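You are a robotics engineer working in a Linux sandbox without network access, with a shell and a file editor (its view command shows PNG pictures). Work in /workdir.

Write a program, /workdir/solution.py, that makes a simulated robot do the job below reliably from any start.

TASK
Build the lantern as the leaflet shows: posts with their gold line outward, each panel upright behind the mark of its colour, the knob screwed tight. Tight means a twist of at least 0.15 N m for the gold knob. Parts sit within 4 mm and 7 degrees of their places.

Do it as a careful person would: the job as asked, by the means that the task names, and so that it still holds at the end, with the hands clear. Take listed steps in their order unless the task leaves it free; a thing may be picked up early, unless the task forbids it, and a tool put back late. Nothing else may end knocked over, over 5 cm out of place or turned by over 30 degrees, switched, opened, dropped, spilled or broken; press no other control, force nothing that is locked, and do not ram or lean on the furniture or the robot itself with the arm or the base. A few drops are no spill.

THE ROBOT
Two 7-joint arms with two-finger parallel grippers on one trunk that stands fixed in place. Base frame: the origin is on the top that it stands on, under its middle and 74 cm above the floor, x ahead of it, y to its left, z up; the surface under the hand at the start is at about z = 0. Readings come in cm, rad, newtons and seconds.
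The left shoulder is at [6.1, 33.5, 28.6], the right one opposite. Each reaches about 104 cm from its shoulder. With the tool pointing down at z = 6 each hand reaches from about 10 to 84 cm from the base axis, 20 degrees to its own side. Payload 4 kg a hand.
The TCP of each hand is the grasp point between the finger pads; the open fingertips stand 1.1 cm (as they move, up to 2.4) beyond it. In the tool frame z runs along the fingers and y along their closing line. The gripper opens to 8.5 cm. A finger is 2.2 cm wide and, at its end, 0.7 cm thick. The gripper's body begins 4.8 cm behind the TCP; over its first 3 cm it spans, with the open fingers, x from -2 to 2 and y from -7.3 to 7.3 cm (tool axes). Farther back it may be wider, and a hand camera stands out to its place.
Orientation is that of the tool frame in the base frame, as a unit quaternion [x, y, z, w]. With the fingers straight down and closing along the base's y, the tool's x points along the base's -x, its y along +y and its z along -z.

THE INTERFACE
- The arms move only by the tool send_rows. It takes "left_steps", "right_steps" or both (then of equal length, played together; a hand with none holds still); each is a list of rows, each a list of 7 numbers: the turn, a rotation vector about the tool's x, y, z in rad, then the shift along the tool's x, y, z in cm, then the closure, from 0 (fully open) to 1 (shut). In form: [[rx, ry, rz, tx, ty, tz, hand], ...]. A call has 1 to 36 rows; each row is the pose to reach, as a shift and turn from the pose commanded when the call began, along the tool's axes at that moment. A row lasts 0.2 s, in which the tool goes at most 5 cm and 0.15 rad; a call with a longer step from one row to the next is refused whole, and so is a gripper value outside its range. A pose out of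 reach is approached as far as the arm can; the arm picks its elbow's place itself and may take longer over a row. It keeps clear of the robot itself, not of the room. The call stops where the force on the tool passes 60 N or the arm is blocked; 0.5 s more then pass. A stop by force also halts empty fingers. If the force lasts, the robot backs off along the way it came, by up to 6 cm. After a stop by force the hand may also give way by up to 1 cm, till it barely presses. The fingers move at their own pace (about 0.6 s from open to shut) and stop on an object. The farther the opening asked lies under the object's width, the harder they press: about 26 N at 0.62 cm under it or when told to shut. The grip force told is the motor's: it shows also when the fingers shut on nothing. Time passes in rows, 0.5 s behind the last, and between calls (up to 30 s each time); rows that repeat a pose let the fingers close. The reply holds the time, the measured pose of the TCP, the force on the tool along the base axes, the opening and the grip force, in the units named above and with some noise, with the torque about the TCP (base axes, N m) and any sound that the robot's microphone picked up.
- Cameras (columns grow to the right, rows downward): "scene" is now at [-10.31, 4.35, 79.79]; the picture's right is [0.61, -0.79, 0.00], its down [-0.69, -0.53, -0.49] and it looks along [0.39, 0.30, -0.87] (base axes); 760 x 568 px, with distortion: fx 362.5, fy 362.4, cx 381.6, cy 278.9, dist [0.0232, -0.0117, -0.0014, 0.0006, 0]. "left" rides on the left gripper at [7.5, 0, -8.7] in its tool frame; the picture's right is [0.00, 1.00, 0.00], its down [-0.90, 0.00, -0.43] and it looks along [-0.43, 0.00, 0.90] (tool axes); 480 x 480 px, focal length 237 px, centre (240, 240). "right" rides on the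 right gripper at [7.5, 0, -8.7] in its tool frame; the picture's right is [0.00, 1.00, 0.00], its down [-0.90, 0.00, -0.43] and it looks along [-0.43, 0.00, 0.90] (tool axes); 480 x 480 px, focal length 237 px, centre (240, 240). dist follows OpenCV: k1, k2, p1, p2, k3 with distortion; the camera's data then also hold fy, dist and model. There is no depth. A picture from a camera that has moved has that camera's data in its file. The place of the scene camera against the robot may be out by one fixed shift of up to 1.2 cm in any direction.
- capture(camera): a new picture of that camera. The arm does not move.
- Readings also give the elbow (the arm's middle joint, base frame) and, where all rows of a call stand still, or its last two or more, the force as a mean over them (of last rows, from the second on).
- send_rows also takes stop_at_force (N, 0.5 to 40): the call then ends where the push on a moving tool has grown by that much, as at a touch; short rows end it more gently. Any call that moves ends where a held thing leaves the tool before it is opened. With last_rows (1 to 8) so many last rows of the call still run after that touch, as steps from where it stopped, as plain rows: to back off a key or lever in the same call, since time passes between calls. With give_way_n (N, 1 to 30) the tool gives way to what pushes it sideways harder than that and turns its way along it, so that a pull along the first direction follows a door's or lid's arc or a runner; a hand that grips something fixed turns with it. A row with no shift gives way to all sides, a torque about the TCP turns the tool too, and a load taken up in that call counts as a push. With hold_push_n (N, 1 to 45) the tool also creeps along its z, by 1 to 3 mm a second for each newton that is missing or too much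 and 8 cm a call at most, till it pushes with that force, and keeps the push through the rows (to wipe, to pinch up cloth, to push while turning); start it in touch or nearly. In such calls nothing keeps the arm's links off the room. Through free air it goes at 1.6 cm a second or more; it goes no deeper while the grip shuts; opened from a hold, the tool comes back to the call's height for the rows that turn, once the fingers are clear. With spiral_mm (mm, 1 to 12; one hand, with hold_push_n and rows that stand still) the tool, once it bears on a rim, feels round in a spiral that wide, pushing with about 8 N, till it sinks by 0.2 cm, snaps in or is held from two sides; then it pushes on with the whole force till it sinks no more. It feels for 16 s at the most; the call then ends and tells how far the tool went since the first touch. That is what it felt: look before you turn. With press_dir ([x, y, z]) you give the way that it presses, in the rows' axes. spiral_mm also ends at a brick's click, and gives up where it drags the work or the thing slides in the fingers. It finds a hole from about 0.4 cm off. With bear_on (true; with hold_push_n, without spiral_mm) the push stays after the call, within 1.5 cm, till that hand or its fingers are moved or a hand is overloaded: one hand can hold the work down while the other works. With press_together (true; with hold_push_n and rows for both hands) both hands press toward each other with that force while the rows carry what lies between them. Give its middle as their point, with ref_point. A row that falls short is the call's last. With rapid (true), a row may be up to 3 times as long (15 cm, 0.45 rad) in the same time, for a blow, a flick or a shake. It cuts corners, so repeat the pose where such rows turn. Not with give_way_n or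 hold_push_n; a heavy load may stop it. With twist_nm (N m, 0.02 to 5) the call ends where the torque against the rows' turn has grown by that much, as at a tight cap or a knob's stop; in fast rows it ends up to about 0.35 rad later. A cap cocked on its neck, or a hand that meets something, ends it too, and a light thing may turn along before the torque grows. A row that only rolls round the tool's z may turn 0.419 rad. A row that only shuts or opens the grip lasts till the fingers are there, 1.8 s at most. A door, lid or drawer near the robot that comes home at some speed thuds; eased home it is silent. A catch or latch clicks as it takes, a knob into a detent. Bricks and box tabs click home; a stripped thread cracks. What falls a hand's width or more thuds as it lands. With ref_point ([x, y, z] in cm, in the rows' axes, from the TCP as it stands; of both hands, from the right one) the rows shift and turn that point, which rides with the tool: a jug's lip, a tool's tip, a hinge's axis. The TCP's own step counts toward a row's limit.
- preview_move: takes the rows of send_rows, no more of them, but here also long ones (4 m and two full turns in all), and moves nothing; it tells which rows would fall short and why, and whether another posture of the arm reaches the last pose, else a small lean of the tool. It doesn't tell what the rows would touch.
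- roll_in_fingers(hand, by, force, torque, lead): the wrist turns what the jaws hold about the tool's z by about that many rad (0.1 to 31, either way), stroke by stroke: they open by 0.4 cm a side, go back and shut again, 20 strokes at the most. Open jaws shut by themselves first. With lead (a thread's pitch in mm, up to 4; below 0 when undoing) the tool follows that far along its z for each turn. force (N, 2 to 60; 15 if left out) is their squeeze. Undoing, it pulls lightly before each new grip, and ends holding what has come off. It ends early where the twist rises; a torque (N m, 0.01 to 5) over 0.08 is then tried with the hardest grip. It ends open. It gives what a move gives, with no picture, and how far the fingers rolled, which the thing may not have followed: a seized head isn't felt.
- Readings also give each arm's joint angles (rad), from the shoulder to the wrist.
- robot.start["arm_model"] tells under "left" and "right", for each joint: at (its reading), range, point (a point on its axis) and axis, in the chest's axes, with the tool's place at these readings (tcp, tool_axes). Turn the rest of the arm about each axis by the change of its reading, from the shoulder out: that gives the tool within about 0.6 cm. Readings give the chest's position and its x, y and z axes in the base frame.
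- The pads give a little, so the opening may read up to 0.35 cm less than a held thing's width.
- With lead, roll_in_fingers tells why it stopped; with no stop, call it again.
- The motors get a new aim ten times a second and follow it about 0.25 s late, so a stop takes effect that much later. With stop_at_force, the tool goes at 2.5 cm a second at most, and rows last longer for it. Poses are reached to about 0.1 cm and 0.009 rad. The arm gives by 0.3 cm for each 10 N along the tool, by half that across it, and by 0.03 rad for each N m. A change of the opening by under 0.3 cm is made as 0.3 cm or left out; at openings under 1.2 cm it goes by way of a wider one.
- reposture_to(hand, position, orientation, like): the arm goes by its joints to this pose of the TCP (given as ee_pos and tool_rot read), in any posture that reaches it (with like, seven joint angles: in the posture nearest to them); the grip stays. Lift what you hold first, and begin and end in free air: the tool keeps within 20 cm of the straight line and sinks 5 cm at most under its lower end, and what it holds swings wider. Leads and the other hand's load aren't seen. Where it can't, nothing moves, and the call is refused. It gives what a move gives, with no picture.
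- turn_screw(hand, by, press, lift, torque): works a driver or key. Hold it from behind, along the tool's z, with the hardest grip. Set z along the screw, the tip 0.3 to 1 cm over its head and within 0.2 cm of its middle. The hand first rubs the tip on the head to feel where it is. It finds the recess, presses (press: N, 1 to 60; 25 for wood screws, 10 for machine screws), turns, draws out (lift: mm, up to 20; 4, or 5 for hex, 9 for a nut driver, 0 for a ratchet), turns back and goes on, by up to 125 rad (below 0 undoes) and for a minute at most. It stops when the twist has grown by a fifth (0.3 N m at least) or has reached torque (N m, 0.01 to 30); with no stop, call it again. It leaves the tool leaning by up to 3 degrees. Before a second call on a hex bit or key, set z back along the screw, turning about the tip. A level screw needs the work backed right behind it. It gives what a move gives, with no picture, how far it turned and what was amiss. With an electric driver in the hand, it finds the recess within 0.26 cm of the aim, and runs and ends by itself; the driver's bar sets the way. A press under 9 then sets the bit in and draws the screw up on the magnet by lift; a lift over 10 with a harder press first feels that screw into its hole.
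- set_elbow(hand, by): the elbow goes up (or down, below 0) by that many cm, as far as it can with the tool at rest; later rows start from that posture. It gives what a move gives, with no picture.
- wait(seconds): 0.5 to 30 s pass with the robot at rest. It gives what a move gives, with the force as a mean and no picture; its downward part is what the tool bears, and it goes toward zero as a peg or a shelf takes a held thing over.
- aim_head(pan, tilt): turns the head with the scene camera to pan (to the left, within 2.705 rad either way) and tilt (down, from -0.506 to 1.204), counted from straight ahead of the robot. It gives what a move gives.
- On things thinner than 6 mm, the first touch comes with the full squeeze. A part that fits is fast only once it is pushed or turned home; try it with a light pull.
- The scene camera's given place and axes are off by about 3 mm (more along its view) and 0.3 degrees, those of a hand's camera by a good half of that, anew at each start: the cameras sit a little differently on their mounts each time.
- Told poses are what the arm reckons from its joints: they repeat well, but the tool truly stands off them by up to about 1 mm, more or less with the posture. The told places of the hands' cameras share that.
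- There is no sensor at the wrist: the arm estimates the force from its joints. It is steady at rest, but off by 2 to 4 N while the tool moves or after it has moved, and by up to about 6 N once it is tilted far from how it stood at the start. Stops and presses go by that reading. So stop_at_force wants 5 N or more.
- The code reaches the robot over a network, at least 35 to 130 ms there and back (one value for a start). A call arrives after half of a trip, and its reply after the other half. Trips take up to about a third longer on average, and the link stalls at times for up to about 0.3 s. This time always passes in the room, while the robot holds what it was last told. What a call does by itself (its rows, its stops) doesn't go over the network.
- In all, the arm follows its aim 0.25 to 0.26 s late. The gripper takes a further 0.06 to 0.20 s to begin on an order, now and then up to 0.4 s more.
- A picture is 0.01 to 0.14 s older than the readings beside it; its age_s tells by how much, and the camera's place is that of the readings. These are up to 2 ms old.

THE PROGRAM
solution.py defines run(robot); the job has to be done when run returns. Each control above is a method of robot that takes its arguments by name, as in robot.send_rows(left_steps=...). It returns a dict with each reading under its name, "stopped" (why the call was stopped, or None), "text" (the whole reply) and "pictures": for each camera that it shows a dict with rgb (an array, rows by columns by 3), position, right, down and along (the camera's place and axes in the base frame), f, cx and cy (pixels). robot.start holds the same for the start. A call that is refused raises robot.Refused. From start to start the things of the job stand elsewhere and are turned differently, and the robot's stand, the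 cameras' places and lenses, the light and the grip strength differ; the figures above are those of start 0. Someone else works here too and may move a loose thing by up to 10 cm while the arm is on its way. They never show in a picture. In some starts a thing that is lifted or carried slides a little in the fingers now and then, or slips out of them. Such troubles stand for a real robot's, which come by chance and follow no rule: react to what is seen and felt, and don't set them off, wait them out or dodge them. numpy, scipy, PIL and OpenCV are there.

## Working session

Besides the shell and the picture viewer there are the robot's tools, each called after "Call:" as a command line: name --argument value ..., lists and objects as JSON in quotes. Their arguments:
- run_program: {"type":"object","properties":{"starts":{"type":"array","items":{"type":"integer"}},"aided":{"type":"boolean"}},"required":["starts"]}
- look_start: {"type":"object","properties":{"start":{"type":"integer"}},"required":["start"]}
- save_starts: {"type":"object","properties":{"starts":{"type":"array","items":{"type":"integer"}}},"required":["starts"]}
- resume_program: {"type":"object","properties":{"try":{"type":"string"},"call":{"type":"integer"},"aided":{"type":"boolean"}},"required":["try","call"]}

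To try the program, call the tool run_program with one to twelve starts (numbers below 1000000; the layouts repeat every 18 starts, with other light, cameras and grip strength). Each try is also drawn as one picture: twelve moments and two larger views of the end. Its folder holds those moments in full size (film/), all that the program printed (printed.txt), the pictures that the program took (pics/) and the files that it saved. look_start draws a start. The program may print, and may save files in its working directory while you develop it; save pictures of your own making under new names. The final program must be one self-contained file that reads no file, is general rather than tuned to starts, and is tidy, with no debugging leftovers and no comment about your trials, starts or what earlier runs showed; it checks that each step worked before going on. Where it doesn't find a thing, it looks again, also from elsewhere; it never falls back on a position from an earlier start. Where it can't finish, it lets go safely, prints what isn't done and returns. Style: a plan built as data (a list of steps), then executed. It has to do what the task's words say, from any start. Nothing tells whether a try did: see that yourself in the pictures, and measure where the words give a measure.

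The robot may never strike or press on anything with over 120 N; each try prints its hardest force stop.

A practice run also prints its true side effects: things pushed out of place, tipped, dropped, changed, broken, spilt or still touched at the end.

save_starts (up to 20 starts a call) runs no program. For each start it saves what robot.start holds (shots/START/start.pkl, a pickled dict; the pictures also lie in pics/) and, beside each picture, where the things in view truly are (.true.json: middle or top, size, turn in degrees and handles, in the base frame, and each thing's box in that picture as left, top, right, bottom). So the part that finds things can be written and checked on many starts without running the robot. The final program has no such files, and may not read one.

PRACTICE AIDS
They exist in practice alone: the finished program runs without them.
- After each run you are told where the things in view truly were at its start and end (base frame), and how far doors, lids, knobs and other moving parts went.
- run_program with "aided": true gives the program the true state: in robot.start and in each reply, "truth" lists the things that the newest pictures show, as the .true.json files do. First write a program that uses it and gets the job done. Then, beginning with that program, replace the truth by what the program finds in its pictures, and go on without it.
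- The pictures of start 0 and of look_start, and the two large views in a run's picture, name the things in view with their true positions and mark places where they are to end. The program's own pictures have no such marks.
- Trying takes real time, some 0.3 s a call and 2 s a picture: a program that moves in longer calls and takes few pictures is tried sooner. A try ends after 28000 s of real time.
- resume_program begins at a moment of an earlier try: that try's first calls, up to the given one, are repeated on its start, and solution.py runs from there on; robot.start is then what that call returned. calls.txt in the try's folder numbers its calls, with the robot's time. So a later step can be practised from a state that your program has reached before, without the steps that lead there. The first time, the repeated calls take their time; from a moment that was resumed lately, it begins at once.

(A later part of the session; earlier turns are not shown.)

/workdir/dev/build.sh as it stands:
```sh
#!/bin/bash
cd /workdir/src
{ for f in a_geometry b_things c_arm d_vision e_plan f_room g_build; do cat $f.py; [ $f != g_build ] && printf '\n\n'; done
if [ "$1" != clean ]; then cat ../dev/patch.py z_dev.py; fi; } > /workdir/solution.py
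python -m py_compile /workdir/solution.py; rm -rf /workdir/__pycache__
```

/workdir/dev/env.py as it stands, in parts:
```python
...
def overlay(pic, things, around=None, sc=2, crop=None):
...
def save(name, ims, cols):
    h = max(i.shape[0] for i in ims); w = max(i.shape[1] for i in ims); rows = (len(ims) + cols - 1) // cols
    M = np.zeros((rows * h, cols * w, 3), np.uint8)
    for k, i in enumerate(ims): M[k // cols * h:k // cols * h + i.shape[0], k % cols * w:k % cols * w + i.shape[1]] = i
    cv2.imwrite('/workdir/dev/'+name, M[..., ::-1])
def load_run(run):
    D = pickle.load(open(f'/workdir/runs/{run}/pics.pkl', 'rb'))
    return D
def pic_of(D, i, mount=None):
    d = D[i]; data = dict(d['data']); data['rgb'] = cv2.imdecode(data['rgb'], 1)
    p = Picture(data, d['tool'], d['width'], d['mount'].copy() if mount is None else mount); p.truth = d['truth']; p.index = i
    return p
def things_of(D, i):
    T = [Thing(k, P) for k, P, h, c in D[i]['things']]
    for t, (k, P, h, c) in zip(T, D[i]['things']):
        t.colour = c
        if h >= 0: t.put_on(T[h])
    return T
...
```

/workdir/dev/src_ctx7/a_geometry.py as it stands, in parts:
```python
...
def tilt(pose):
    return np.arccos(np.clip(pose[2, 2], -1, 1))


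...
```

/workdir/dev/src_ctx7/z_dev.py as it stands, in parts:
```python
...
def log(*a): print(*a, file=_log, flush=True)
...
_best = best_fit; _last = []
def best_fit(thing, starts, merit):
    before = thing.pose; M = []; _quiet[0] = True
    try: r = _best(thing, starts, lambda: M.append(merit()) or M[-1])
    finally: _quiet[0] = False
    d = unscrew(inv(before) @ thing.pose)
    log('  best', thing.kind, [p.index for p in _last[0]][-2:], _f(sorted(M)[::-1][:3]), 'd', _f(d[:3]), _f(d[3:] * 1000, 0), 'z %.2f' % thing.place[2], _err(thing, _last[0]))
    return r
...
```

Call:
run_program --starts '[36,39,22,28,31,34]' --aided true

```text
start 36: the program ran to its end; ended at 128 s after 55 calls; force stops 0; side effects: lantern lamp is still touched; picture: runs/026_start36/film.png
truly, at the start (base frame, cm): lantern foot middle [24.7, 40.3, 9.9], turned 29.0 degrees; lantern lamp middle [7.3, 44.2, 2.4], turned -159.0 degrees; lantern post middle [2.8, 71.4, 7.6], turned 165.0 degrees; red lantern panel middle [2.8, 19.5, 6.0], turned -82.0 degrees; lantern post middle [1.4, 66.1, 7.6], turned 165.0 degrees; cream lantern panel middle [3.9, 11.2, 6.0], turned -82.0 degrees; lantern post middle [0.0, 60.8, 7.6], turned 165.0 degrees; red lantern panel middle [6.8, 20.0, 6.0], turned -82.0 degrees; lantern post middle [7.7, 70.2, 7.6], turned 165.0 degrees; cream lantern panel middle [7.9, 11.7, 6.0], turned -82.0 degrees; lantern post middle [6.3, 64.8, 7.6], turned 165.0 degrees; red lantern panel middle [10.7, 20.6, 6.0], turned -82.0 degrees; lantern post middle [4.9, 59.5, 7.6], turned 165.0 degrees; cream lantern panel middle [11.9, 12.2, 6.0], turned -82.0 degrees; lantern crown middle [25.6, 69.9, 1.4], turned 143.0 degrees; lantern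 roof middle [28.6, 12.2, 2.3], turned 1.0 degrees
truly, at the end (base frame, cm): lantern foot middle [24.7, 40.3, 9.9], turned 29.0 degrees; lantern lamp middle [24.7, 40.3, 24.3], turned -135.0 degrees; lantern post middle [2.8, 71.4, 7.6], turned 165.0 degrees; red lantern panel middle [2.8, 19.5, 6.0], turned -82.0 degrees; lantern post middle [1.4, 66.1, 7.6], turned 165.0 degrees; cream lantern panel middle [3.9, 11.2, 6.0], turned -82.0 degrees; lantern post middle [0.0, 60.8, 7.6], turned 165.0 degrees; red lantern panel middle [6.8, 20.0, 6.0], turned -82.0 degrees; lantern post middle [7.7, 70.2, 7.6], turned 165.0 degrees; cream lantern panel middle [7.9, 11.7, 6.0], turned -82.0 degrees; lantern post middle [6.3, 64.8, 7.6], turned 165.0 degrees; red lantern panel middle [10.7, 20.6, 6.0], turned -82.0 degrees; lantern post middle [4.9, 59.5, 7.6], turned 165.0 degrees; cream lantern panel middle [11.9, 12.2, 6.0], turned -82.0 degrees; lantern crown middle [25.6, 69.9, 1.4], turned 143.0 degrees; lantern roof middle [28.6, 12.2, 2.3], turned 1.0 degrees
e "solution.py", line 1469, in lower
    self.measure_load()
    ~~~~~~~~~~~~~~~~~^^
  File "solution.py", line 1454, in measure_load
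    if best_fit(part, [shift(z=-slide) @ before for slide in (0, 0.4, 0.8)], merit, favour=0.1) < 0.42:
       ~~~~~~~~^^^^^^^^^^^^^^^^^^^^^^^^^^^^^^^^^^^^^^^^^^^^^^^^^^^^^^^^^^^^^^^^^^^^^^^^^^^^^^^^
TypeError: best_fit() got an unexpected keyword argument 'favour'

start 39: the program ran to its end; ended at 144 s after 58 calls; force stops 0; side effects: lantern lamp is still touched; picture: runs/026_start39/film.png
truly, at the start (base frame, cm): lantern foot middle [52.1, 47.7, 9.9], turned 53.0 degrees; lantern lamp middle [58.9, 62.2, 2.4], turned 121.0 degrees; lantern post middle [57.7, 83.1, 7.6], turned 132.0 degrees; red lantern panel middle [25.3, 55.4, 6.0], turned -130.0 degrees; lantern post middle [53.6, 79.4, 7.6], turned 132.0 degrees; cream lantern panel middle [19.9, 48.9, 6.0], turned -130.0 degrees; lantern post middle [49.5, 75.7, 7.6], turned 132.0 degrees; red lantern panel middle [28.4, 52.8, 6.0], turned -130.0 degrees; cream lantern panel middle [23.0, 46.4, 6.0], turned -130.0 degrees; lantern post middle [57.0, 75.7, 7.6], turned 132.0 degrees; red lantern panel middle [31.4, 50.2, 6.0], turned -130.0 degrees; lantern post middle [52.9, 72.0, 7.6], turned 132.0 degrees; cream lantern panel middle [26.0, 43.8, 6.0], turned -130.0 degrees; lantern crown middle [71.6, 71.4, 1.4], turned -126.0 degrees; lantern roof middle [29.4, 28.9, 2.3], turned -133.0 degrees; gold knob middle [38.4, 57.9, 1.7], turned -137.0 degrees
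truly, at the end (base frame, cm): lantern foot middle [52.1, 47.7, 9.9], turned 53.0 degrees; lantern lamp middle [52.1, 47.7, 24.4], turned -67.0 degrees; lantern post middle [57.7, 83.1, 7.6], turned 132.0 degrees; red lantern panel middle [25.3, 55.4, 6.0], turned -130.0 degrees; cream lantern panel middle [19.9, 48.9, 6.0], turned -130.0 degrees; red lantern panel middle [28.4, 52.8, 6.0], turned -130.0 degrees; lantern post middle [61.0, 79.4, 7.6], turned 132.0 degrees; cream lantern panel middle [23.0, 46.4, 6.0], turned -130.0 degrees; lantern post middle [57.0, 75.7, 7.6], turned 132.0 degrees; red lantern panel middle [31.4, 50.2, 6.0], turned -130.0 degrees; lantern post middle [52.9, 72.0, 7.6], turned 132.0 degrees; cream lantern panel middle [26.0, 43.8, 6.0], turned -130.0 degrees; lantern crown middle [71.6, 71.4, 1.4], turned -126.0 degrees; lantern roof middle [29.4, 28.9, 2.3], turned -133.0 degrees; gold knob middle [38.4, 57.9, 1.7], turned -137.0 degrees; lantern leaflet middle [69.3, 26.4, 13.3], turned -132.0 degrees
e "solution.py", line 1469, in lower
    self.measure_load()
    ~~~~~~~~~~~~~~~~~^^
  File "solution.py", line 1454, in measure_load
    if best_fit(part, [shift(z=-slide) @ before for slide in (0, 0.4, 0.8)], merit, favour=0.1) < 0.42:
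       ~~~~~~~~^^^^^^^^^^^^^^^^^^^^^^^^^^^^^^^^^^^^^^^^^^^^^^^^^^^^^^^^^^^^^^^^^^^^^^^^^^^^^^^^
TypeError: best_fit() got an unexpected keyword argument 'favour'

start 22: the program ran to its end; ended at 132 s after 56 calls; force stops 0; side effects: lantern lamp is still touched; picture: runs/026_start22/film.png
truly, at the start (base frame, cm): lantern foot middle [52.7, 44.1, 9.9], turned -147.0 degrees; lantern lamp middle [38.8, 52.9, 2.4], turned -73.0 degrees; lantern post middle [54.6, 78.0, 7.6], turned 127.0 degrees; red lantern panel middle [25.0, 49.6, 6.0], turned -141.0 degrees; lantern post middle [50.2, 74.8, 7.6], turned 127.0 degrees; cream lantern panel middle [18.4, 44.3, 6.0], turned -141.0 degrees; lantern post middle [45.8, 71.5, 7.6], turned 127.0 degrees; red lantern panel middle [27.5, 46.5, 6.0], turned -141.0 degrees; lantern post middle [57.6, 74.0, 7.6], turned 127.0 degrees; cream lantern panel middle [21.0, 41.2, 6.0], turned -141.0 degrees; lantern post middle [53.2, 70.8, 7.6], turned 127.0 degrees; red lantern panel middle [30.0, 43.4, 6.0], turned -141.0 degrees; lantern post middle [48.8, 67.5, 7.6], turned 127.0 degrees; cream lantern panel middle [23.5, 38.1, 6.0], turned -141.0 degrees; lantern crown middle [67.5, 64.8, 1.4], turned -142.0 degrees; lantern roof middle [35.9, 27.8, 2.3], turned -141.0 degrees
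truly, at the end (base frame, cm): lantern foot middle [52.7, 44.1, 9.9], turned -147.0 degrees; lantern lamp middle [52.8, 44.1, 24.4], turned -80.0 degrees; lantern post middle [54.6, 78.0, 7.6], turned 127.0 degrees; red lantern panel middle [25.0, 49.6, 6.0], turned -141.0 degrees; lantern post middle [50.2, 74.8, 7.6], turned 127.0 degrees; cream lantern panel middle [18.4, 44.3, 6.0], turned -141.0 degrees; lantern post middle [45.8, 71.5, 7.6], turned 127.0 degrees; red lantern panel middle [27.5, 46.5, 6.0], turned -141.0 degrees; lantern post middle [57.6, 74.0, 7.6], turned 127.0 degrees; cream lantern panel middle [21.0, 41.2, 6.0], turned -141.0 degrees; lantern post middle [53.2, 70.8, 7.6], turned 127.0 degrees; red lantern panel middle [30.0, 43.4, 6.0], turned -141.0 degrees; lantern post middle [48.8, 67.5, 7.6], turned 127.0 degrees; cream lantern panel middle [23.5, 38.1, 6.0], turned -141.0 degrees; lantern crown middle [67.5, 64.8, 1.4], turned -142.0 degrees; lantern roof middle [35.9, 27.8, 2.3], turned -141.0 degrees
e "solution.py", line 1469, in lower
    self.measure_load()
    ~~~~~~~~~~~~~~~~~^^
  File "solution.py", line 1454, in measure_load
    if best_fit(part, [shift(z=-slide) @ before for slide in (0, 0.4, 0.8)], merit, favour=0.1) < 0.42:
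       ~~~~~~~~^^^^^^^^^^^^^^^^^^^^^^^^^^^^^^^^^^^^^^^^^^^^^^^^^^^^^^^^^^^^^^^^^^^^^^^^^^^^^^^^
TypeError: best_fit() got an unexpected keyword argument 'favour'

start 28: the program ran to its end; ended at 132 s after 57 calls; force stops 0; side effects: lantern lamp is still touched; picture: runs/026_start28/film.png
truly, at the start (base frame, cm): lantern foot middle [52.1, 47.8, 9.9], turned 65.0 degrees; lantern lamp middle [40.5, 63.9, 2.4], turned -148.0 degrees; lantern post middle [57.2, 80.8, 7.6], turned 134.0 degrees; red lantern panel middle [20.1, 47.7, 6.0], turned -125.0 degrees; lantern post middle [53.3, 77.0, 7.6], turned 134.0 degrees; lantern post middle [49.3, 73.2, 7.6], turned 134.0 degrees; red lantern panel middle [23.4, 45.4, 6.0], turned -125.0 degrees; lantern post middle [60.7, 77.1, 7.6], turned 134.0 degrees; cream lantern panel middle [18.6, 38.5, 6.0], turned -125.0 degrees; lantern post middle [56.7, 73.3, 7.6], turned 134.0 degrees; red lantern panel middle [26.7, 43.1, 6.0], turned -125.0 degrees; lantern post middle [52.7, 69.6, 7.6], turned 134.0 degrees; cream lantern panel middle [21.9, 36.2, 6.0], turned -125.0 degrees; lantern crown middle [71.7, 63.4, 1.4], turned -168.0 degrees; lantern roof middle [36.9, 28.0, 2.3], turned 145.0 degrees; gold knob middle [34.4, 53.4, 1.3], turned 112.0 degrees
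truly, at the end (base frame, cm): lantern foot middle [52.1, 47.8, 9.9], turned 65.0 degrees; lantern lamp middle [52.2, 47.7, 24.4], turned -163.0 degrees; lantern post middle [57.2, 80.8, 7.6], turned 134.0 degrees; red lantern panel middle [20.1, 47.7, 6.0], turned -125.0 degrees; lantern post middle [53.3, 77.0, 7.6], turned 134.0 degrees; lantern post middle [49.3, 73.2, 7.6], turned 134.0 degrees; red lantern panel middle [23.4, 45.4, 6.0], turned -125.0 degrees; lantern post middle [60.7, 77.1, 7.6], turned 134.0 degrees; cream lantern panel middle [18.6, 38.5, 6.0], turned -125.0 degrees; lantern post middle [56.7, 73.3, 7.6], turned 134.0 degrees; red lantern panel middle [26.7, 43.1, 6.0], turned -125.0 degrees; lantern post middle [52.7, 69.6, 7.6], turned 134.0 degrees; cream lantern panel middle [21.9, 36.2, 6.0], turned -125.0 degrees; lantern crown middle [71.7, 63.4, 1.4], turned -168.0 degrees; lantern roof middle [36.9, 28.0, 2.3], turned 145.0 degrees; gold knob middle [34.4, 53.4, 1.3], turned 112.0 degrees
e "solution.py", line 1469, in lower
    self.measure_load()
    ~~~~~~~~~~~~~~~~~^^
  File "solution.py", line 1454, in measure_load
    if best_fit(part, [shift(z=-slide) @ before for slide in (0, 0.4, 0.8)], merit, favour=0.1) < 0.42:
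       ~~~~~~~~^^^^^^^^^^^^^^^^^^^^^^^^^^^^^^^^^^^^^^^^^^^^^^^^^^^^^^^^^^^^^^^^^^^^^^^^^^^^^^^^
TypeError: best_fit() got an unexpected keyword argument 'favour'

start 31: the program ran to its end; ended at 139 s after 57 calls; force stops 0; side effects: lantern lamp is still touched; picture: runs/026_start31/film.png
truly, at the start (base frame, cm): lantern foot middle [50.1, 48.5, 9.9], turned -61.0 degrees; lantern lamp middle [41.4, 65.9, 2.4], turned -166.0 degrees; lantern post middle [51.1, 81.5, 7.6], turned 134.0 degrees; red lantern panel middle [22.8, 50.8, 6.0], turned -145.0 degrees; lantern post middle [47.1, 77.7, 7.6], turned 134.0 degrees; cream lantern panel middle [15.9, 45.9, 6.0], turned -145.0 degrees; lantern post middle [43.2, 73.9, 7.6], turned 134.0 degrees; red lantern panel middle [25.1, 47.5, 6.0], turned -145.0 degrees; lantern post middle [54.6, 78.0, 7.6], turned 134.0 degrees; cream lantern panel middle [18.2, 42.7, 6.0], turned -145.0 degrees; lantern post middle [50.6, 74.1, 7.6], turned 134.0 degrees; red lantern panel middle [27.4, 44.2, 6.0], turned -145.0 degrees; lantern post middle [46.7, 70.3, 7.6], turned 134.0 degrees; cream lantern panel middle [20.5, 39.4, 6.0], turned -145.0 degrees; lantern crown middle [80.9, 60.8, 1.4], turned 170.0 degrees; lantern roof middle [35.2, 27.0, 2.3], turned -110.0 degrees
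truly, at the end (base frame, cm): lantern foot middle [50.1, 48.5, 9.9], turned -61.0 degrees; lantern lamp middle [50.1, 48.5, 24.3], turned 172.0 degrees; lantern post middle [51.1, 81.5, 7.6], turned 134.0 degrees; red lantern panel middle [22.8, 50.8, 6.0], turned -145.0 degrees; lantern post middle [47.1, 77.7, 7.6], turned 134.0 degrees; lantern post middle [43.2, 73.9, 7.6], turned 134.0 degrees; red lantern panel middle [25.1, 47.5, 6.0], turned -145.0 degrees; lantern post middle [54.6, 78.0, 7.6], turned 134.0 degrees; cream lantern panel middle [18.2, 42.7, 6.0], turned -145.0 degrees; lantern post middle [50.6, 74.1, 7.6], turned 134.0 degrees; red lantern panel middle [27.4, 44.2, 6.0], turned -145.0 degrees; lantern post middle [46.7, 70.3, 7.6], turned 134.0 degrees; cream lantern panel middle [20.5, 39.4, 6.0], turned -145.0 degrees; lantern crown middle [80.9, 60.8, 1.4], turned 170.0 degrees; lantern roof middle [35.2, 27.0, 2.3], turned -110.0 degrees; gold knob middle [33.6, 58.2, 1.7], turned -160.0 degrees
e "solution.py", line 1469, in lower
    self.measure_load()
    ~~~~~~~~~~~~~~~~~^^
  File "solution.py", line 1454, in measure_load
    if best_fit(part, [shift(z=-slide) @ before for slide in (0, 0.4, 0.8)], merit, favour=0.1) < 0.42:
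       ~~~~~~~~^^^^^^^^^^^^^^^^^^^^^^^^^^^^^^^^^^^^^^^^^^^^^^^^^^^^^^^^^^^^^^^^^^^^^^^^^^^^^^^^
TypeError: best_fit() got an unexpected keyword argument 'favour'

start 34: the program ran to its end; ended at 137 s after 54 calls; force stops 0; side effects: lantern lamp is still touched; picture: runs/026_start34/film.png
truly, at the start (base frame, cm): lantern foot middle [47.1, 42.0, 9.9], turned 123.0 degrees; lantern lamp middle [43.4, 67.5, 2.4], turned -136.0 degrees; lantern post middle [58.5, 86.8, 7.6], turned 129.0 degrees; red lantern panel middle [21.7, 51.4, 6.0], turned -125.0 degrees; lantern post middle [54.2, 83.4, 7.6], turned 129.0 degrees; lantern post middle [49.9, 79.9, 7.6], turned 129.0 degrees; red lantern panel middle [25.0, 49.2, 6.0], turned -125.0 degrees; lantern post middle [61.6, 82.9, 7.6], turned 129.0 degrees; cream lantern panel middle [20.2, 42.3, 6.0], turned -125.0 degrees; lantern post middle [57.3, 79.5, 7.6], turned 129.0 degrees; red lantern panel middle [28.3, 46.9, 6.0], turned -125.0 degrees; lantern post middle [53.0, 76.0, 7.6], turned 129.0 degrees; cream lantern panel middle [23.5, 40.0, 6.0], turned -125.0 degrees; lantern crown middle [70.8, 63.5, 1.4], turned 173.0 degrees; lantern roof middle [37.7, 17.0, 2.3], turned 42.0 degrees; gold knob middle [38.1, 59.8, 1.7], turned -138.0 degrees
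truly, at the end (base frame, cm): lantern foot middle [47.1, 42.0, 9.9], turned 123.0 degrees; lantern lamp middle [47.1, 41.9, 24.4], turned 27.0 degrees; lantern post middle [58.5, 86.8, 7.6], turned 129.0 degrees; red lantern panel middle [21.7, 51.4, 6.0], turned -125.0 degrees; lantern post middle [54.2, 83.4, 7.6], turned 129.0 degrees; lantern post middle [49.9, 79.9, 7.6], turned 129.0 degrees; red lantern panel middle [25.0, 49.2, 6.0], turned -125.0 degrees; lantern post middle [61.6, 82.9, 7.6], turned 129.0 degrees; cream lantern panel middle [20.2, 42.3, 6.0], turned -125.0 degrees; lantern post middle [57.3, 79.5, 7.6], turned 129.0 degrees; red lantern panel middle [28.3, 46.9, 6.0], turned -125.0 degrees; lantern post middle [53.0, 76.0, 7.6], turned 129.0 degrees; cream lantern panel middle [23.5, 40.0, 6.0], turned -125.0 degrees; lantern crown middle [70.8, 63.5, 1.4], turned 173.0 degrees; lantern roof middle [37.7, 17.0, 2.3], turned 42.0 degrees; gold knob middle [38.1, 59.8, 1.7], turned -138.0 degrees
e "solution.py", line 1469, in lower
    self.measure_load()
    ~~~~~~~~~~~~~~~~~^^
  File "solution.py", line 1454, in measure_load
    if best_fit(part, [shift(z=-slide) @ before for slide in (0, 0.4, 0.8)], merit, favour=0.1) < 0.42:
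       ~~~~~~~~^^^^^^^^^^^^^^^^^^^^^^^^^^^^^^^^^^^^^^^^^^^^^^^^^^^^^^^^^^^^^^^^^^^^^^^^^^^^^^^^
TypeError: best_fit() got an unexpected keyword argument 'favour'
```

```bash
cd /workdir; sed -i 's/^def best_fit(thing, starts, merit):/def best_fit(thing, starts, merit, **kw):/; s/r = _best(thing, starts, lambda: M.append(merit()) or M\[-1\])/r = _best(thing, starts, lambda: M.append(merit()) or M[-1], **kw)/' src/z_dev.py; dev/build.sh; grep -n "_best(" solution.py
```

```text
1893:    try: r = _best(thing, starts, lambda: M.append(merit()) or M[-1], **kw)
```

Call:
run_program --starts '[36,39,22,28]' --aided true

```text
start 36: the program ran to its end; ended at 1683 s after 671 calls; force stops 0; side effects: none; picture: runs/027_start36/film.png
truly, at the start (base frame, cm): lantern foot middle [24.7, 40.3, 9.9], turned 29.0 degrees; lantern lamp middle [7.3, 44.2, 2.4], turned -159.0 degrees; lantern post middle [2.8, 71.4, 7.6], turned 165.0 degrees; red lantern panel middle [2.8, 19.5, 6.0], turned -82.0 degrees; lantern post middle [1.4, 66.1, 7.6], turned 165.0 degrees; cream lantern panel middle [3.9, 11.2, 6.0], turned -82.0 degrees; lantern post middle [0.0, 60.8, 7.6], turned 165.0 degrees; red lantern panel middle [6.8, 20.0, 6.0], turned -82.0 degrees; lantern post middle [7.7, 70.2, 7.6], turned 165.0 degrees; cream lantern panel middle [7.9, 11.7, 6.0], turned -82.0 degrees; lantern post middle [6.3, 64.8, 7.6], turned 165.0 degrees; red lantern panel middle [10.7, 20.6, 6.0], turned -82.0 degrees; lantern post middle [4.9, 59.5, 7.6], turned 165.0 degrees; cream lantern panel middle [11.9, 12.2, 6.0], turned -82.0 degrees; lantern crown middle [25.6, 69.9, 1.4], turned 143.0 degrees; lantern roof middle [28.6, 12.2, 2.3], turned 1.0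 degrees
truly, at the end (base frame, cm): lantern foot middle [29.9, 47.0, 9.9], turned 30.0 degrees; lantern lamp middle [30.0, 47.0, 4.4], turned -129.0 degrees; lantern post middle [29.9, 40.0, 7.4], turned -90.0 degrees; red lantern panel middle [2.8, 19.5, 6.0], turned -82.0 degrees; lantern post middle [36.1, 50.5, 7.4], turned 31.0 degrees; cream lantern panel middle [3.9, 11.2, 6.0], turned -82.0 degrees; lantern post middle [23.8, 43.5, 7.4], turned -151.0 degrees; red lantern panel middle [6.8, 20.0, 6.0], turned -82.0 degrees; lantern post middle [36.0, 43.4, 7.4], turned -31.0 degrees; cream lantern panel middle [7.9, 11.7, 6.0], turned -82.0 degrees; lantern post middle [30.0, 54.1, 7.4], turned 89.0 degrees; red lantern panel middle [10.7, 20.6, 6.0], turned -82.0 degrees; lantern post middle [23.8, 50.6, 7.4], turned 150.0 degrees; cream lantern panel middle [11.9, 12.2, 6.0], turned -82.0 degrees; lantern crown middle [25.6, 69.9, 1.4], turned 143.0 degrees; lantern roof middle [28.6, 12.2, 2.3], turned 1.0 degrees
set post 2: injected
set post 4: injected
set post 4: the post is not where it was
set post 4: the post did not stay where it was put
set post 4: the robot refused a move (it found no way there; nothing moved)
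set post 4: the part slipped out of the fingers
set post 6: injected
The lantern is built.

start 39: the program ran to its end; ended at 1052 s after 453 calls; force stops 0; side effects: none; picture: runs/027_start39/film.png
truly, at the start (base frame, cm): lantern foot middle [52.1, 47.7, 9.9], turned 53.0 degrees; lantern lamp middle [58.9, 62.2, 2.4], turned 121.0 degrees; lantern post middle [57.7, 83.1, 7.6], turned 132.0 degrees; red lantern panel middle [25.3, 55.4, 6.0], turned -130.0 degrees; lantern post middle [53.6, 79.4, 7.6], turned 132.0 degrees; cream lantern panel middle [19.9, 48.9, 6.0], turned -130.0 degrees; lantern post middle [49.5, 75.7, 7.6], turned 132.0 degrees; red lantern panel middle [28.4, 52.8, 6.0], turned -130.0 degrees; cream lantern panel middle [23.0, 46.4, 6.0], turned -130.0 degrees; lantern post middle [57.0, 75.7, 7.6], turned 132.0 degrees; red lantern panel middle [31.4, 50.2, 6.0], turned -130.0 degrees; lantern post middle [52.9, 72.0, 7.6], turned 132.0 degrees; cream lantern panel middle [26.0, 43.8, 6.0], turned -130.0 degrees; lantern crown middle [71.6, 71.4, 1.4], turned -126.0 degrees; lantern roof middle [29.4, 28.9, 2.3], turned -133.0 degrees; gold knob middle [38.4, 57.9, 1.7], turned -137.0 degrees
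truly, at the end (base frame, cm): lantern foot middle [52.1, 47.7, 9.9], turned 53.0 degrees; lantern lamp middle [52.1, 47.7, 4.4], turned -87.0 degrees; lantern post middle [45.1, 48.6, 7.4], turned 173.0 degrees; red lantern panel middle [25.3, 55.4, 6.0], turned -130.0 degrees; lantern post middle [49.4, 54.2, 7.4], turned 112.0 degrees; cream lantern panel middle [19.9, 48.9, 6.0], turned -130.0 degrees; lantern post middle [47.8, 42.1, 7.4], turned -128.0 degrees; red lantern panel middle [28.4, 52.8, 6.0], turned -130.0 degrees; lantern post middle [59.1, 46.8, 7.4], turned -7.0 degrees; cream lantern panel middle [23.0, 46.4, 6.0], turned -130.0 degrees; lantern post middle [56.4, 53.3, 7.4], turned 53.0 degrees; red lantern panel middle [31.4, 50.2, 6.0], turned -130.0 degrees; lantern post middle [54.8, 41.1, 7.4], turned -67.0 degrees; cream lantern panel middle [26.0, 43.8, 6.0], turned -130.0 degrees; lantern crown middle [71.6, 71.4, 1.4], turned -126.0 degrees; lantern roof middle [29.4, 28.9, 2.3], turned -133.0 degrees
set post 1: injected
set post 3: injected
set post 5: injected
The lantern is built.

start 22: the program ran to its end; ended at 1564 s after 576 calls; force stops 0; side effects: lantern post on the floor; picture: runs/027_start22/film.png
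truly, at the start (base frame, cm): lantern foot middle [52.7, 44.1, 9.9], turned -147.0 degrees; lantern lamp middle [38.8, 52.9, 2.4], turned -73.0 degrees; lantern post middle [54.6, 78.0, 7.6], turned 127.0 degrees; red lantern panel middle [25.0, 49.6, 6.0], turned -141.0 degrees; lantern post middle [50.2, 74.8, 7.6], turned 127.0 degrees; cream lantern panel middle [18.4, 44.3, 6.0], turned -141.0 degrees; lantern post middle [45.8, 71.5, 7.6], turned 127.0 degrees; red lantern panel middle [27.5, 46.5, 6.0], turned -141.0 degrees; lantern post middle [57.6, 74.0, 7.6], turned 127.0 degrees; cream lantern panel middle [21.0, 41.2, 6.0], turned -141.0 degrees; lantern post middle [53.2, 70.8, 7.6], turned 127.0 degrees; red lantern panel middle [30.0, 43.4, 6.0], turned -141.0 degrees; lantern post middle [48.8, 67.5, 7.6], turned 127.0 degrees; cream lantern panel middle [23.5, 38.1, 6.0], turned -141.0 degrees; lantern crown middle [67.5, 64.8, 1.4], turned -142.0 degrees; lantern roof middle [35.9, 27.8, 2.3], turned -141.0 degrees
truly, at the end (base frame, cm): lantern foot middle [52.7, 44.1, 9.9], turned -147.0 degrees; lantern lamp middle [52.7, 44.0, 4.4], turned -80.0 degrees; lantern post middle [84.0, 155.4, -73.3], turned -91.0 degrees; red lantern panel middle [25.0, 49.6, 6.0], turned -141.0 degrees; lantern post middle [52.4, 51.1, 7.4], turned 91.0 degrees; cream lantern panel middle [18.4, 44.3, 6.0], turned -141.0 degrees; lantern post middle [46.4, 47.3, 7.4], turned 153.0 degrees; red lantern panel middle [27.5, 46.5, 6.0], turned -141.0 degrees; lantern post middle [46.7, 40.3, 7.4], turned -148.0 degrees; cream lantern panel middle [21.0, 41.2, 6.0], turned -141.0 degrees; lantern post middle [35.6, 55.3, 6.8], turned 59.0 degrees; red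 lantern panel middle [30.0, 43.4, 6.0], turned -141.0 degrees; lantern post middle [59.0, 40.8, 7.4], turned -26.0 degrees; cream lantern panel middle [23.5, 38.1, 6.0], turned -141.0 degrees; lantern crown middle [67.5, 64.8, 1.4], turned -142.0 degrees; lantern roof middle [35.9, 27.8, 2.3], turned -141.0 degrees
set post 1: injected
set post 3: injected
set post 5: injected
set post 5: the post is lost
set post 5: the post is lost
set post 5: the post is lost
set post 5: the post is lost
set post 5: the post is lost
Not done: set post 5; set post 6; take the hand clear

start 28: the program ran to its end; ended at 1603 s after 687 calls; force stops 0; side effects: none; picture: runs/027_start28/film.png
truly, at the start (base frame, cm): lantern foot middle [52.1, 47.8, 9.9], turned 65.0 degrees; lantern lamp middle [40.5, 63.9, 2.4], turned -148.0 degrees; lantern post middle [57.2, 80.8, 7.6], turned 134.0 degrees; red lantern panel middle [20.1, 47.7, 6.0], turned -125.0 degrees; lantern post middle [53.3, 77.0, 7.6], turned 134.0 degrees; lantern post middle [49.3, 73.2, 7.6], turned 134.0 degrees; red lantern panel middle [23.4, 45.4, 6.0], turned -125.0 degrees; lantern post middle [60.7, 77.1, 7.6], turned 134.0 degrees; cream lantern panel middle [18.6, 38.5, 6.0], turned -125.0 degrees; lantern post middle [56.7, 73.3, 7.6], turned 134.0 degrees; red lantern panel middle [26.7, 43.1, 6.0], turned -125.0 degrees; lantern post middle [52.7, 69.6, 7.6], turned 134.0 degrees; cream lantern panel middle [21.9, 36.2, 6.0], turned -125.0 degrees; lantern crown middle [71.7, 63.4, 1.4], turned -168.0 degrees; lantern roof middle [36.9, 28.0, 2.3], turned 145.0 degrees; gold knob middle [34.4, 53.4, 1.3], turned 112.0 degrees
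truly, at the end (base frame, cm): lantern foot middle [52.1, 47.8, 9.9], turned 65.0 degrees; lantern lamp middle [52.2, 47.8, 4.4], turned -163.0 degrees; lantern post middle [59.1, 48.4, 7.4], turned 6.0 degrees; red lantern panel middle [20.1, 47.7, 6.0], turned -125.0 degrees; lantern post middle [61.5, 37.2, 0.9], turned 152.0 degrees; lantern post middle [45.1, 47.1, 7.4], turned -175.0 degrees; red lantern panel middle [23.4, 45.4, 6.0], turned -125.0 degrees; lantern post middle [49.1, 41.4, 7.4], turned -114.0 degrees; cream lantern panel middle [18.6, 38.5, 6.0], turned -125.0 degrees; lantern post middle [55.1, 54.2, 7.4], turned 66.0 degrees; red lantern panel middle [26.7, 43.1, 6.0], turned -125.0 degrees; lantern post middle [48.1, 53.6, 7.4], turned 126.0 degrees; cream lantern panel middle [21.9, 36.2, 6.0], turned -125.0 degrees; lantern crown middle [71.7, 63.4, 1.4], turned -168.0 degrees; lantern roof middle [36.9, 28.0, 2.3], turned 145.0 degrees; gold knob middle [34.4, 53.4, 1.3], turned 112.0 degrees
set post 2: injected
set post 4: injected
set post 6: injected
set post 6: the robot refused a move (it found no way there; nothing moved)
set post 6: the robot refused a move (it found no way there; nothing moved)
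set post 6: the robot refused a move (it found no way there; nothing moved)
set post 6: the robot refused a move (it found no way there; nothing moved)
set post 6: the robot refused a move (it found no way there; nothing moved)
Not done: set post 6; take the hand clear
```

```bash
cd /workdir; cat > dev/lg.sh <<'EOF'
#!/bin/bash
# compact log: lg.sh run
grep -vE "agree|search|best foot|(fit|best) (roof|crown|knob|panel rack|post rack|foot|lamp)|^ moves" runs/$1/log.txt | cut -c1-${2:-150}
EOF
chmod +x dev/lg.sh; for s in 36 39 22 28; do echo "== $s"; grep -E "INJECT|GRIPPED|TROUBLE|^FIND_LOST|^EXAMINE|  pinch post|heard|END" runs/027_start$s/log.txt | cut -c1-170 | grep -v "TROUBLE assemble"; done
```

```text
== 36
  pinch post t307 w 1.56 lean 18
  pinch post t353 w 1.56 lean 18
  INJECT lift [6.38 65.42 23.08]
   #154 send t358 [6.18 65.44 24.68] e [0.01 0.01 -0.01] F [-0 2 0] w 3.04 heard: thud
FIND_LOST #170 post
  pinch post t453 w 1.56 lean 18
  pinch post t504 w 1.56 lean 18
  pinch post t565 w 1.56 lean -10
  INJECT transit [23.35 63.47 31.72]
   #257 send t574 [25.63 61.78 32.21] e [0.06 -0.03 -0.01] F [-1 0 -0] w 3.04 heard: thud
FIND_LOST #273 post
EXAMINE #283 post
  TROUBLE set_aside the post is not where it was
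FIND_LOST #315 post
  GRIPPED 110 1.64 [([32.7, 59.8, 0.9], -94.0, 90)]
  pinch post t811 w 1.64 lean 65
EXAMINE #347 post
  TROUBLE set_aside the post did not stay where it was put
FIND_LOST #373 post
EXAMINE #383 post
  GRIPPED 134 1.64 [([48.0, 65.7, 0.9], -83.0, 90)]
  pinch post t1014 w 1.64 lean -55
  TROUBLE set_aside the robot refused a move (it found no way there; nothing moved)
  GRIPPED 145 1.64 [([48.0, 65.7, 0.9], -82.0, 90)]
  pinch post t1115 w 1.64 lean -55
   #448 repo t1125 [30.80 78.27 11.02] e [-1.24 1.77 -0.49] F [-2 -0 0] w 0.0 heard: thud stopped (left hand): the held thing left the tool; the commanded pose is now the
  TROUBLE set_aside the part slipped out of the fingers
FIND_LOST #464 post
EXAMINE #475 post
  GRIPPED 163 1.92 [([35.5, 78.5, 0.7], -145.0, 91)]
  pinch post t1270 w 1.92 lean -55
EXAMINE #500 post
  pinch post t1406 w 1.61 lean -18
  pinch post t1476 w 1.56 lean 10
  pinch post t1540 w 1.56 lean 25
  INJECT lift [0.25 61.52 21.25]
FIND_LOST #632 post
  pinch post t1643 w 1.56 lean 25
END mount [ 0.047 -0.067 -0.077 -0.004 -0.002 -0.001] cpu 278 wall 945
== 39
  pinch post t218 w 1.57 lean -10
  INJECT transit [52.89 68.10 26.84]
   #88 send t225 [52.87 65.75 25.43] e [-0.03 0.02 0.05] F [-1 3 0] w 3.04 heard: thud
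FIND_LOST #105 post
EXAMINE #114 post
  GRIPPED 43 1.92 [([59.1, 62.8, 0.8], -115.0, 91)]
  pinch post t372 w 1.92 lean 65
EXAMINE #141 post
  pinch post t447 w 1.57 lean -18
  pinch post t503 w 1.57 lean -18
  pinch post t564 w 1.57 lean -10
  INJECT transit [45.66 48.62 20.22]
FIND_LOST #254 post
EXAMINE #265 post
  pinch post t708 w 1.57 lean -10
  pinch post t769 w 1.57 lean -10
  pinch post t825 w 1.57 lean -18
  INJECT lift [60.60 79.08 21.22]
FIND_LOST #374 post
  pinch post t942 w 1.57 lean -18
  pinch post t1008 w 1.57 lean -18
END mount [ 0.041 -0.125 -0.251 -0.002 -0.002 -0.001] cpu 206 wall 617
== 22
  pinch post t207 w 1.56 lean -18
  INJECT transit [49.13 67.33 31.41]
   #85 send t213 [47.13 65.75 32.55] e [-0.02 -0.04 0.02] F [0 1 -0] w 3.03 heard: thud
FIND_LOST #102 post
EXAMINE #111 post
  GRIPPED 43 1.65 [([42.7, 60.0, 0.9], 116.0, 90), ([48.6, 68.3, 7.7], 126.0, 8)]
  pinch post t351 w 1.65 lean 65
EXAMINE #142 post
  pinch post t436 w 1.56 lean -10
  pinch post t494 w 1.59 lean -18
  pinch post t547 w 1.56 lean -18
  INJECT transit [58.76 66.47 24.99]
FIND_LOST #253 post
EXAMINE #262 post
  GRIPPED 90 1.89 [([65.1, 68.5, 1.6], -80.0, 90)]
  pinch post t710 w 1.89 lean -90
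EXAMINE #288 post
  GRIPPED 98 1.92 [([55.9, 56.9, 0.8], -126.0, 90)]
  pinch post t782 w 1.92 lean 65
EXAMINE #320 post
  pinch post t857 w 1.56 lean -10
  pinch post t914 w 1.56 lean -18
  pinch post t980 w 1.56 lean -18
  INJECT lift [54.26 77.82 19.37]
   #415 send t986 [54.71 77.72 33.98] e [-0.03 -0.05 -0.02] F [-0 0 1] w 3.03 heard: thud
FIND_LOST #430 post
EXAMINE #439 post
  TROUBLE find_lost the post is lost
  TROUBLE recover the post is lost
FIND_LOST #463 post
  TROUBLE find_lost the post is lost
  TROUBLE recover the post is lost
FIND_LOST #489 post
EXAMINE #498 post
  TROUBLE find_lost the post is lost
  TROUBLE recover the post is lost
FIND_LOST #523 post
EXAMINE #532 post
  TROUBLE find_lost the post is lost
  TROUBLE recover the post is lost
FIND_LOST #557 post
EXAMINE #566 post
  TROUBLE find_lost the post is lost
  TROUBLE recover the post is lost
END mount [-0.059  0.2    0.168 -0.002  0.001  0.001] cpu 358 wall 960
== 28
  pinch post t208 w 1.56 lean -10
  pinch post t262 w 1.56 lean -18
  INJECT lift [56.33 73.05 19.37]
FIND_LOST #135 post
  pinch post t372 w 1.56 lean -18
  pinch post t431 w 1.56 lean -18
  pinch post t498 w 1.56 lean -18
  INJECT transit [60.71 55.82 33.25]
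   #227 send t508 [60.28 53.23 34.12] e [-0.05 -0.00 -0.04] F [0 0 -2] w 3.03 heard: thud
FIND_LOST #244 post
EXAMINE #255 post
  GRIPPED 87 2.19 [([66.2, 50.2, 0.8], 90.0, 90)]
  pinch post t647 w 2.19 lean 65
EXAMINE #287 post
  pinch post t725 w 1.56 lean -18
  pinch post t790 w 1.56 lean 10
  pinch post t910 w 1.56 lean -18
  INJECT transit [48.54 40.83 34.19]
   #418 send t926 [50.93 41.30 32.81] e [0.04 -0.01 -0.04] F [-1 -0 1] w 3.03 heard: thud
FIND_LOST #435 post
EXAMINE #444 post
  GRIPPED 142 1.68 [([60.5, 37.3, 1.0], 153.0, 90)]
  pinch post t1072 w 1.68 lean -65
  TROUBLE set_aside the robot refused a move (it found no way there; nothing moved)
  GRIPPED 158 1.65 [([60.8, 37.5, 0.9], 152.0, 90)]
  pinch post t1206 w 1.65 lean -65
  TROUBLE set_aside the robot refused a move (it found no way there; nothing moved)
  GRIPPED 172 1.65 [([61.0, 37.5, 0.9], 151.0, 90)]
  pinch post t1337 w 1.65 lean -65
  TROUBLE set_aside the robot refused a move (it found no way there; nothing moved)
  GRIPPED 186 1.65 [([61.3, 37.4, 0.9], 151.0, 90)]
  pinch post t1444 w 1.65 lean -65
  TROUBLE set_aside the robot refused a move (it found no way there; nothing moved)
  GRIPPED 200 1.65 [([61.4, 37.2, 0.9], 152.0, 90)]
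  pinch post t1569 w 1.65 lean -65
  TROUBLE set_aside the robot refused a move (it found no way there; nothing moved)
END mount [-0.026 -0.073 -0.022  0.    -0.002 -0.001] cpu 334 wall 984
```

```bash
cd /workdir; dev/lg.sh 027_start36 165 | awk '/#257 send/{p=1} /FIND_LOST #373/{p=0} p' | head -70
```

```text
   #257 send t574 [25.63 61.78 32.21] e [0.06 -0.03 -0.01] F [-1 0 -0] w 3.04 heard: thud
  TROUBLE assemble injected
RECOVER #257
FIND_LOST #273 post
  best post [89, 90] [0.24 0.21 0.12] d [7.02 15.54 -19.93] [-239 -52 1355] z 1.02 T [-4.53 2.64 -0.09] yaw -0.3 tilt 0/11
  fallen post 0.19 [39.4 59.3 2.5] 97
  fit post [89, 90] s0.58 d [0.10 -0.94 -0.07] [-99 -6 -136] z 1.58 T [-0.14 -0.03 -0.57] yaw 0.2 tilt 90/91
  fit post [89, 90] s0.60 d [0.05 0.44 -0.05] [15 -12 154] z 1.34 T [-0.17 -0.15 -0.33] yaw -179.5 tilt 90/91
  fit post [89, 90] s0.63 d [0.20 -0.21 0.46] [-41 -8 192] z 1.31 T [0.00 -0.03 -0.58] yaw 0.2 tilt 90/89
  fit post [89, 90] s0.65 d [0.06 -0.40 0.52] [-16 -27 293] z 0.87 T [-0.02 -0.07 -0.05] yaw 179.7 tilt 90/89
  fit post [89, 90] s0.59 d [0.28 -0.15 -0.21] [41 -9 114] z 0.79 T [1.24 -0.25 -0.31] yaw -179.0 tilt 90/87
  fit post [89, 90] s0.46 d [0.20 0.75 0.11] [70 -14 -248] z 1.19 T [-2.14 -0.01 -0.19] yaw -179.9 tilt 90/91
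EXAMINE #283 post
  fit post [93, 94] s0.49 d [0.10 -0.11 -0.01] [27 -24 230] z 0.82 T [-0.02 -0.20 0.27] yaw -178.8 tilt 90/91
  best post [93, 94] [0.97 0.93 0.90] d [-0.27 -0.05 -0.01] [11 -9 2549] z 0.60 T [-0.01 -0.39 0.38] yaw 0.1 tilt 90/91
  fit post [93, 94] s0.45 d [0.02 -0.03 0.01] [-2 -1 -21] z 0.63 T [-0.02 -0.38 0.37] yaw 0.0 tilt 90/91
ASSEMBLE #291 post
SET_ASIDE #291 post
   #292 repo t684 [36.91 58.25 21.91] e [-0.03 -0.00 -0.02] F [-1 2 1] w 8.53
   #293 repo t698 [36.07 60.70 9.37] e [-0.02 0.02 -0.03] F [-1 2 0] w 8.53
   #294 send t700 [36.07 60.70 9.37] e [-0.02 0.02 -0.03] F [-1 2 -0] w 3.43
   #296 send t702 [30.04 60.65 14.36] e [-0.05 -0.03 -0.04] F [1 -0 0] w 3.43
   #298 send t703 [36.13 60.67 9.37] e [0.04 -0.01 -0.03] F [-2 0 -2] w 3.43
  fit post [95, 96] s0.38 d [0.23 -0.02 0.02] [1 6 0] z 0.63 T [-0.03 -0.11 0.37] yaw 0.3 tilt 90/91
  best post [95, 96] [0.36] d [-0.01 0.00 0.00] [0 2 0] z 0.63 T [-0.03 -0.10 0.37] yaw 0.5 tilt 90/91
  best post [95, 96] [0.36 0.36 0.31] d [0.00 -0.00 -0.00] [-0 -0 -0] z 0.63 T [-0.03 -0.10 0.37] yaw 0.5 tilt 90/91
  TROUBLE set_aside the post is not where it was
  TROUBLE assemble the post is not where it was
RECOVER #298
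FIND_LOST #315 post
  best post [106, 107] [0.89 0.87 0.83] d [0.14 -0.01 0.00] [10 8 -14] z 0.63 T [-0.01 -0.17 0.31] yaw 0.5 tilt 90/90
ASSEMBLE #324 post
SET_ASIDE #324 post
   #325 repo t799 [38.01 60.55 9.32] e [-0.07 -0.03 -0.04] F [-0 -0 0] w 8.53
   #326 send t801 [38.02 60.55 9.33] e [-0.06 -0.03 -0.03] F [-0 -0 0] w 3.43
   #328 send t803 [32.07 60.61 9.40] e [-0.01 0.03 0.04] F [-1 -0 -0] w 3.43
   #330 send t805 [38.07 60.53 9.38] e [-0.01 -0.05 0.02] F [-2 -2 0] w 3.43
  fit post [108, 109] s0.38 d [0.21 -0.02 0.01] [1 6 0] z 0.63 T [-0.02 -0.13 0.37] yaw 0.4 tilt 90/91
  best post [108, 109] [0.38] d [-0.00 -0.00 0.00] [0 0 0] z 0.63 T [-0.02 -0.13 0.37] yaw 0.4 tilt 90/91
  best post [108, 109] [0.39 0.38 0.36] d [-0.00 -0.00 0.00] [0 0 0] z 0.63 T [-0.02 -0.13 0.37] yaw 0.4 tilt 90/91
   #331 send t809 [35.00 59.96 3.11] e [-0.00 0.01 0.02] F [-2 2 0] w 3.43
   #332 send t811 [35.01 59.97 3.12] e [0.01 0.02 0.03] F [-2 2 0] w 1.64
  GRIPPED 110 1.64 [([32.7, 59.8, 0.9], -94.0, 90)]
  pinch post t811 w 1.64 lean 65
   #334 send t812 [35.00 59.96 5.62] e [-0.00 0.01 0.03] F [-1 0 -1] w 1.64
   #335 send t814 [34.99 59.92 9.10] e [-0.01 -0.03 0.01] F [-2 1 -0] w 1.64
   #336 repo t817 [35.14 59.79 27.02] e [0.02 -0.02 -0.03] F [-0 0 -2] w 1.64
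   #337 repo t820 [36.96 58.23 28.99] e [-0.05 0.02 -0.02] F [-2 -0 -0] w 1.64
   #338 repo t823 [38.27 66.81 40.00] e [0.00 0.00 -0.05] F [-1 -1 0] w 1.64
   #339 repo t825 [38.12 66.87 11.97] e [-0.02 0.03 -0.06] F [-2 -0 1] w 1.64
LOWER #339
  best post [112] [0.44 0.39 0.33] d [-6.09 -2.09 13.20] [1550 338 -472] z 3.04 T [5.99 5.76 -0.03] yaw -36.2 tilt 1/1
   #345 send t833 [38.45 66.65 9.01] e [0.01 0.05 0.85] F [-1 -0 2] w 1.64 TOUCH
   #346 send t835 [38.46 66.65 9.01] e [0.01 0.00 0.00] F [-1 -0 0] w 3.41
   #347 send t836 [33.76 70.90 11.83] e [0.01 -0.11 0.01] F [-1 0 -2] w 3.41
EXAMINE #347 post
  fit post [115, 116] s0.19 d [-0.20 0.47 -0.18] [43 14 15] z -0.18 T [7.71 0.61 -5.72] yaw 40.2 tilt 90/3
  best post [115, 116] [0.30 0.29 0.10] d [0.01 -0.18 -0.06] [-37 -10 -509] z -0.25 T [7.59 0.72 -5.65] yaw 69.3 tilt 90/1
  fit post [115, 116] s0.16 d [0.11 -0.15 -0.14] [-29 -11 -52] z -0.39 T [7.60 0.80 -5.51] yaw 72.3 tilt 90/2
  TROUBLE set_aside the post did not stay where it was put
  TROUBLE assemble the post did not stay where it was put
RECOVER #356
```

```bash
cd /workdir; grep -vE "agree|search|best foot" runs/027_start28/log.txt | awk '/EXAMINE #444/{p=1} /RECOVER/{if(p)exit} p' | cut -c1-175 | tail -22;  grep -vE "agree|search|best foot" runs/027_start36/log.txt | awk '/EXAMINE #383/{p=1} /RECOVER/{if(p)exit} p' | cut -c1-175 | tail -18
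```

```text
 moves post ['3.3@18'] q [-0.97 0.66 0.00 1.60 -0.29 1.08 -0.81] [-0.25 0.86 0.00 1.16 -0.11 1.42 -0.33] 0.5s
 moves post ['5.9@-65'] q [-0.23 1.20 0.00 0.79 -0.23 1.56 -0.88] [0.67 0.97 0.00 1.91 -1.85 -1.19 0.28] 5.2s
   #454 repo t1060 [64.24 41.18 9.39] e [-0.03 -0.02 -0.03] F [-2 -1 2] w 8.52
   #455 send t1062 [64.26 41.16 9.42] e [-0.01 -0.04 0.00] F [-3 -0 1] w 3.36
   #457 send t1064 [64.24 35.14 14.48] e [-0.03 -0.06 0.06] F [-3 -1 0] w 3.36
   #459 send t1066 [64.27 41.19 9.42] e [-0.00 -0.01 0.00] F [-2 -1 2] w 3.36
  fit post [140, 141] s0.78 d [0.00 -0.01 0.02] [0 -0 -0] z 0.94 T [-0.08 0.02 0.03] yaw -69.4 tilt 90/90
  best post [140, 141] [0.76] d [0.00 -0.00 0.00] [-0 0 0] z 0.94 T [-0.08 0.02 0.03] yaw -69.4 tilt 90/90
  best post [140, 141] [0.75 0.37 0.36] d [-0.00 -0.00 -0.00] [-0 0 0] z 0.94 T [-0.07 0.03 0.03] yaw -69.4 tilt 90/90
   #460 send t1070 [61.96 38.95 3.17] e [-0.04 -0.06 -0.00] F [-3 -1 1] w 3.36
   #461 send t1072 [62.02 38.98 3.23] e [0.02 -0.03 0.06] F [-2 -1 4] w 1.68
  GRIPPED 142 1.68 [([60.5, 37.3, 1.0], 153.0, 90)]
  pinch post t1072 w 1.68 lean -65
   #463 send t1074 [61.97 39.01 5.65] e [-0.03 -0.00 -0.02] F [-2 0 -1] w 1.68
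   #464 send t1075 [61.99 39.00 9.17] e [-0.01 -0.01 -0.00] F [-2 0 0] w 1.68
   #465 repo t1081 [55.92 38.21 19.21] e [0.01 0.01 0.02] F [-1 -2 0] w 1.68
   #466 repo t1084 [33.18 43.02 27.22] e [-0.06 0.01 0.03] F [0 -2 1] w 1.68
   #467 repo t1087 [60.83 37.07 29.12] e [-0.04 0.03 0.00] F [-1 -0 -1] w 1.68
   #468 repo t1090 [75.13 37.44 39.71] e [-0.05 0.02 -0.00] F [-1 -1 -2] w 1.68
   #469 repo t1090 [75.13 37.44 39.71] e [4.02 -5.29 -3.30] F [-1 -1 -2] w 1.68
  TROUBLE set_aside the robot refused a move (it found no way there; nothing moved)
  TROUBLE assemble the robot refused a move (it found no way there; nothing moved)
   #394 repo t999 [41.64 79.19 15.28] e [-0.03 -0.02 0.05] F [1 -1 -0] w 8.53
   #395 repo t1002 [41.54 64.50 8.59] e [0.02 -0.05 -0.07] F [-1 -0 -1] w 8.53
   #396 send t1004 [41.54 64.52 8.68] e [0.02 -0.03 0.02] F [-1 -1 -1] w 3.43
   #398 send t1006 [35.54 64.55 8.63] e [0.02 -0.00 -0.03] F [-1 -0 0] w 3.43
   #400 send t1008 [41.54 64.52 8.65] e [0.02 -0.03 -0.01] F [-2 -0 0] w 3.43
  fit post [132, 133] s0.41 d [0.19 -0.02 0.12] [-2 -14 0] z 1.05 T [-0.03 -0.19 -0.09] yaw 0.2 tilt 90/90
  best post [132, 133] [0.41] d [-0.00 0.00 0.00] [0 1 -0] z 1.05 T [-0.03 -0.18 -0.09] yaw 0.2 tilt 90/90
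  best post [132, 133] [0.42 0.40 0.40] d [0.00 -0.00 0.00] [-0 -1 0] z 1.05 T [-0.02 -0.18 -0.09] yaw 0.2 tilt 90/90
   #401 send t1012 [45.37 65.29 2.93] e [0.00 -0.07 -0.02] F [-2 0 0] w 3.43
   #402 send t1014 [45.36 65.30 2.95] e [-0.01 -0.06 -0.00] F [-2 0 1] w 1.64
  GRIPPED 134 1.64 [([48.0, 65.7, 0.9], -83.0, 90)]
  pinch post t1014 w 1.64 lean -55
   #404 send t1015 [45.33 65.36 5.41] e [-0.04 0.00 -0.04] F [-2 -1 -1] w 1.64
   #405 send t1016 [45.38 65.41 8.95] e [0.01 0.05 -0.00] F [-2 -0 0] w 1.64
   #406 repo t1019 [45.66 65.57 12.77] e [0.03 -0.01 0.09] F [-2 -1 -1] w 1.64
   #407 repo t1019 [45.66 65.57 12.77] e [13.12 -19.20 -2.96] F [-2 -1 -1] w 1.64
  TROUBLE set_aside the robot refused a move (it found no way there; nothing moved)
  TROUBLE assemble the robot refused a move (it found no way there; nothing moved)
```

```bash
cd /workdir; cat > dev/t41.py <<'EOF'
exec(open('/workdir/dev/env.py').read())
D=load_run('027_start36'); ims=[]
T=things_of(D,95); part=[t for t in T if t.kind=='post' and tilt(t.pose)>1][0]; print(part.pose)
for i in (91,92,93,94,95,96):
    p=pic_of(D,i); ims.append(overlay(p,[part] if i in (93,95) else None,T,sc=3,crop=(part.middle,80)))
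print([t for t in p.truth if t['tilt']>20])
save('o.png',ims,3)
EOF
python dev/t41.py
```

```text
[[-0.052 -0.012  0.999 25.917]
 [-0.994  0.093 -0.051 60.361]
 [-0.092 -0.996 -0.017  0.627]
 [ 0.     0.     0.     1.   ]]
[{'name': 'lantern post', 'centre': [32.7, 59.8, 0.9], 'size': [1.6, 2.2, 13.6], 'yaw': -93.0, 'tilt': 90, 'foot_top_z': [-0.5, 2.2]}]
```

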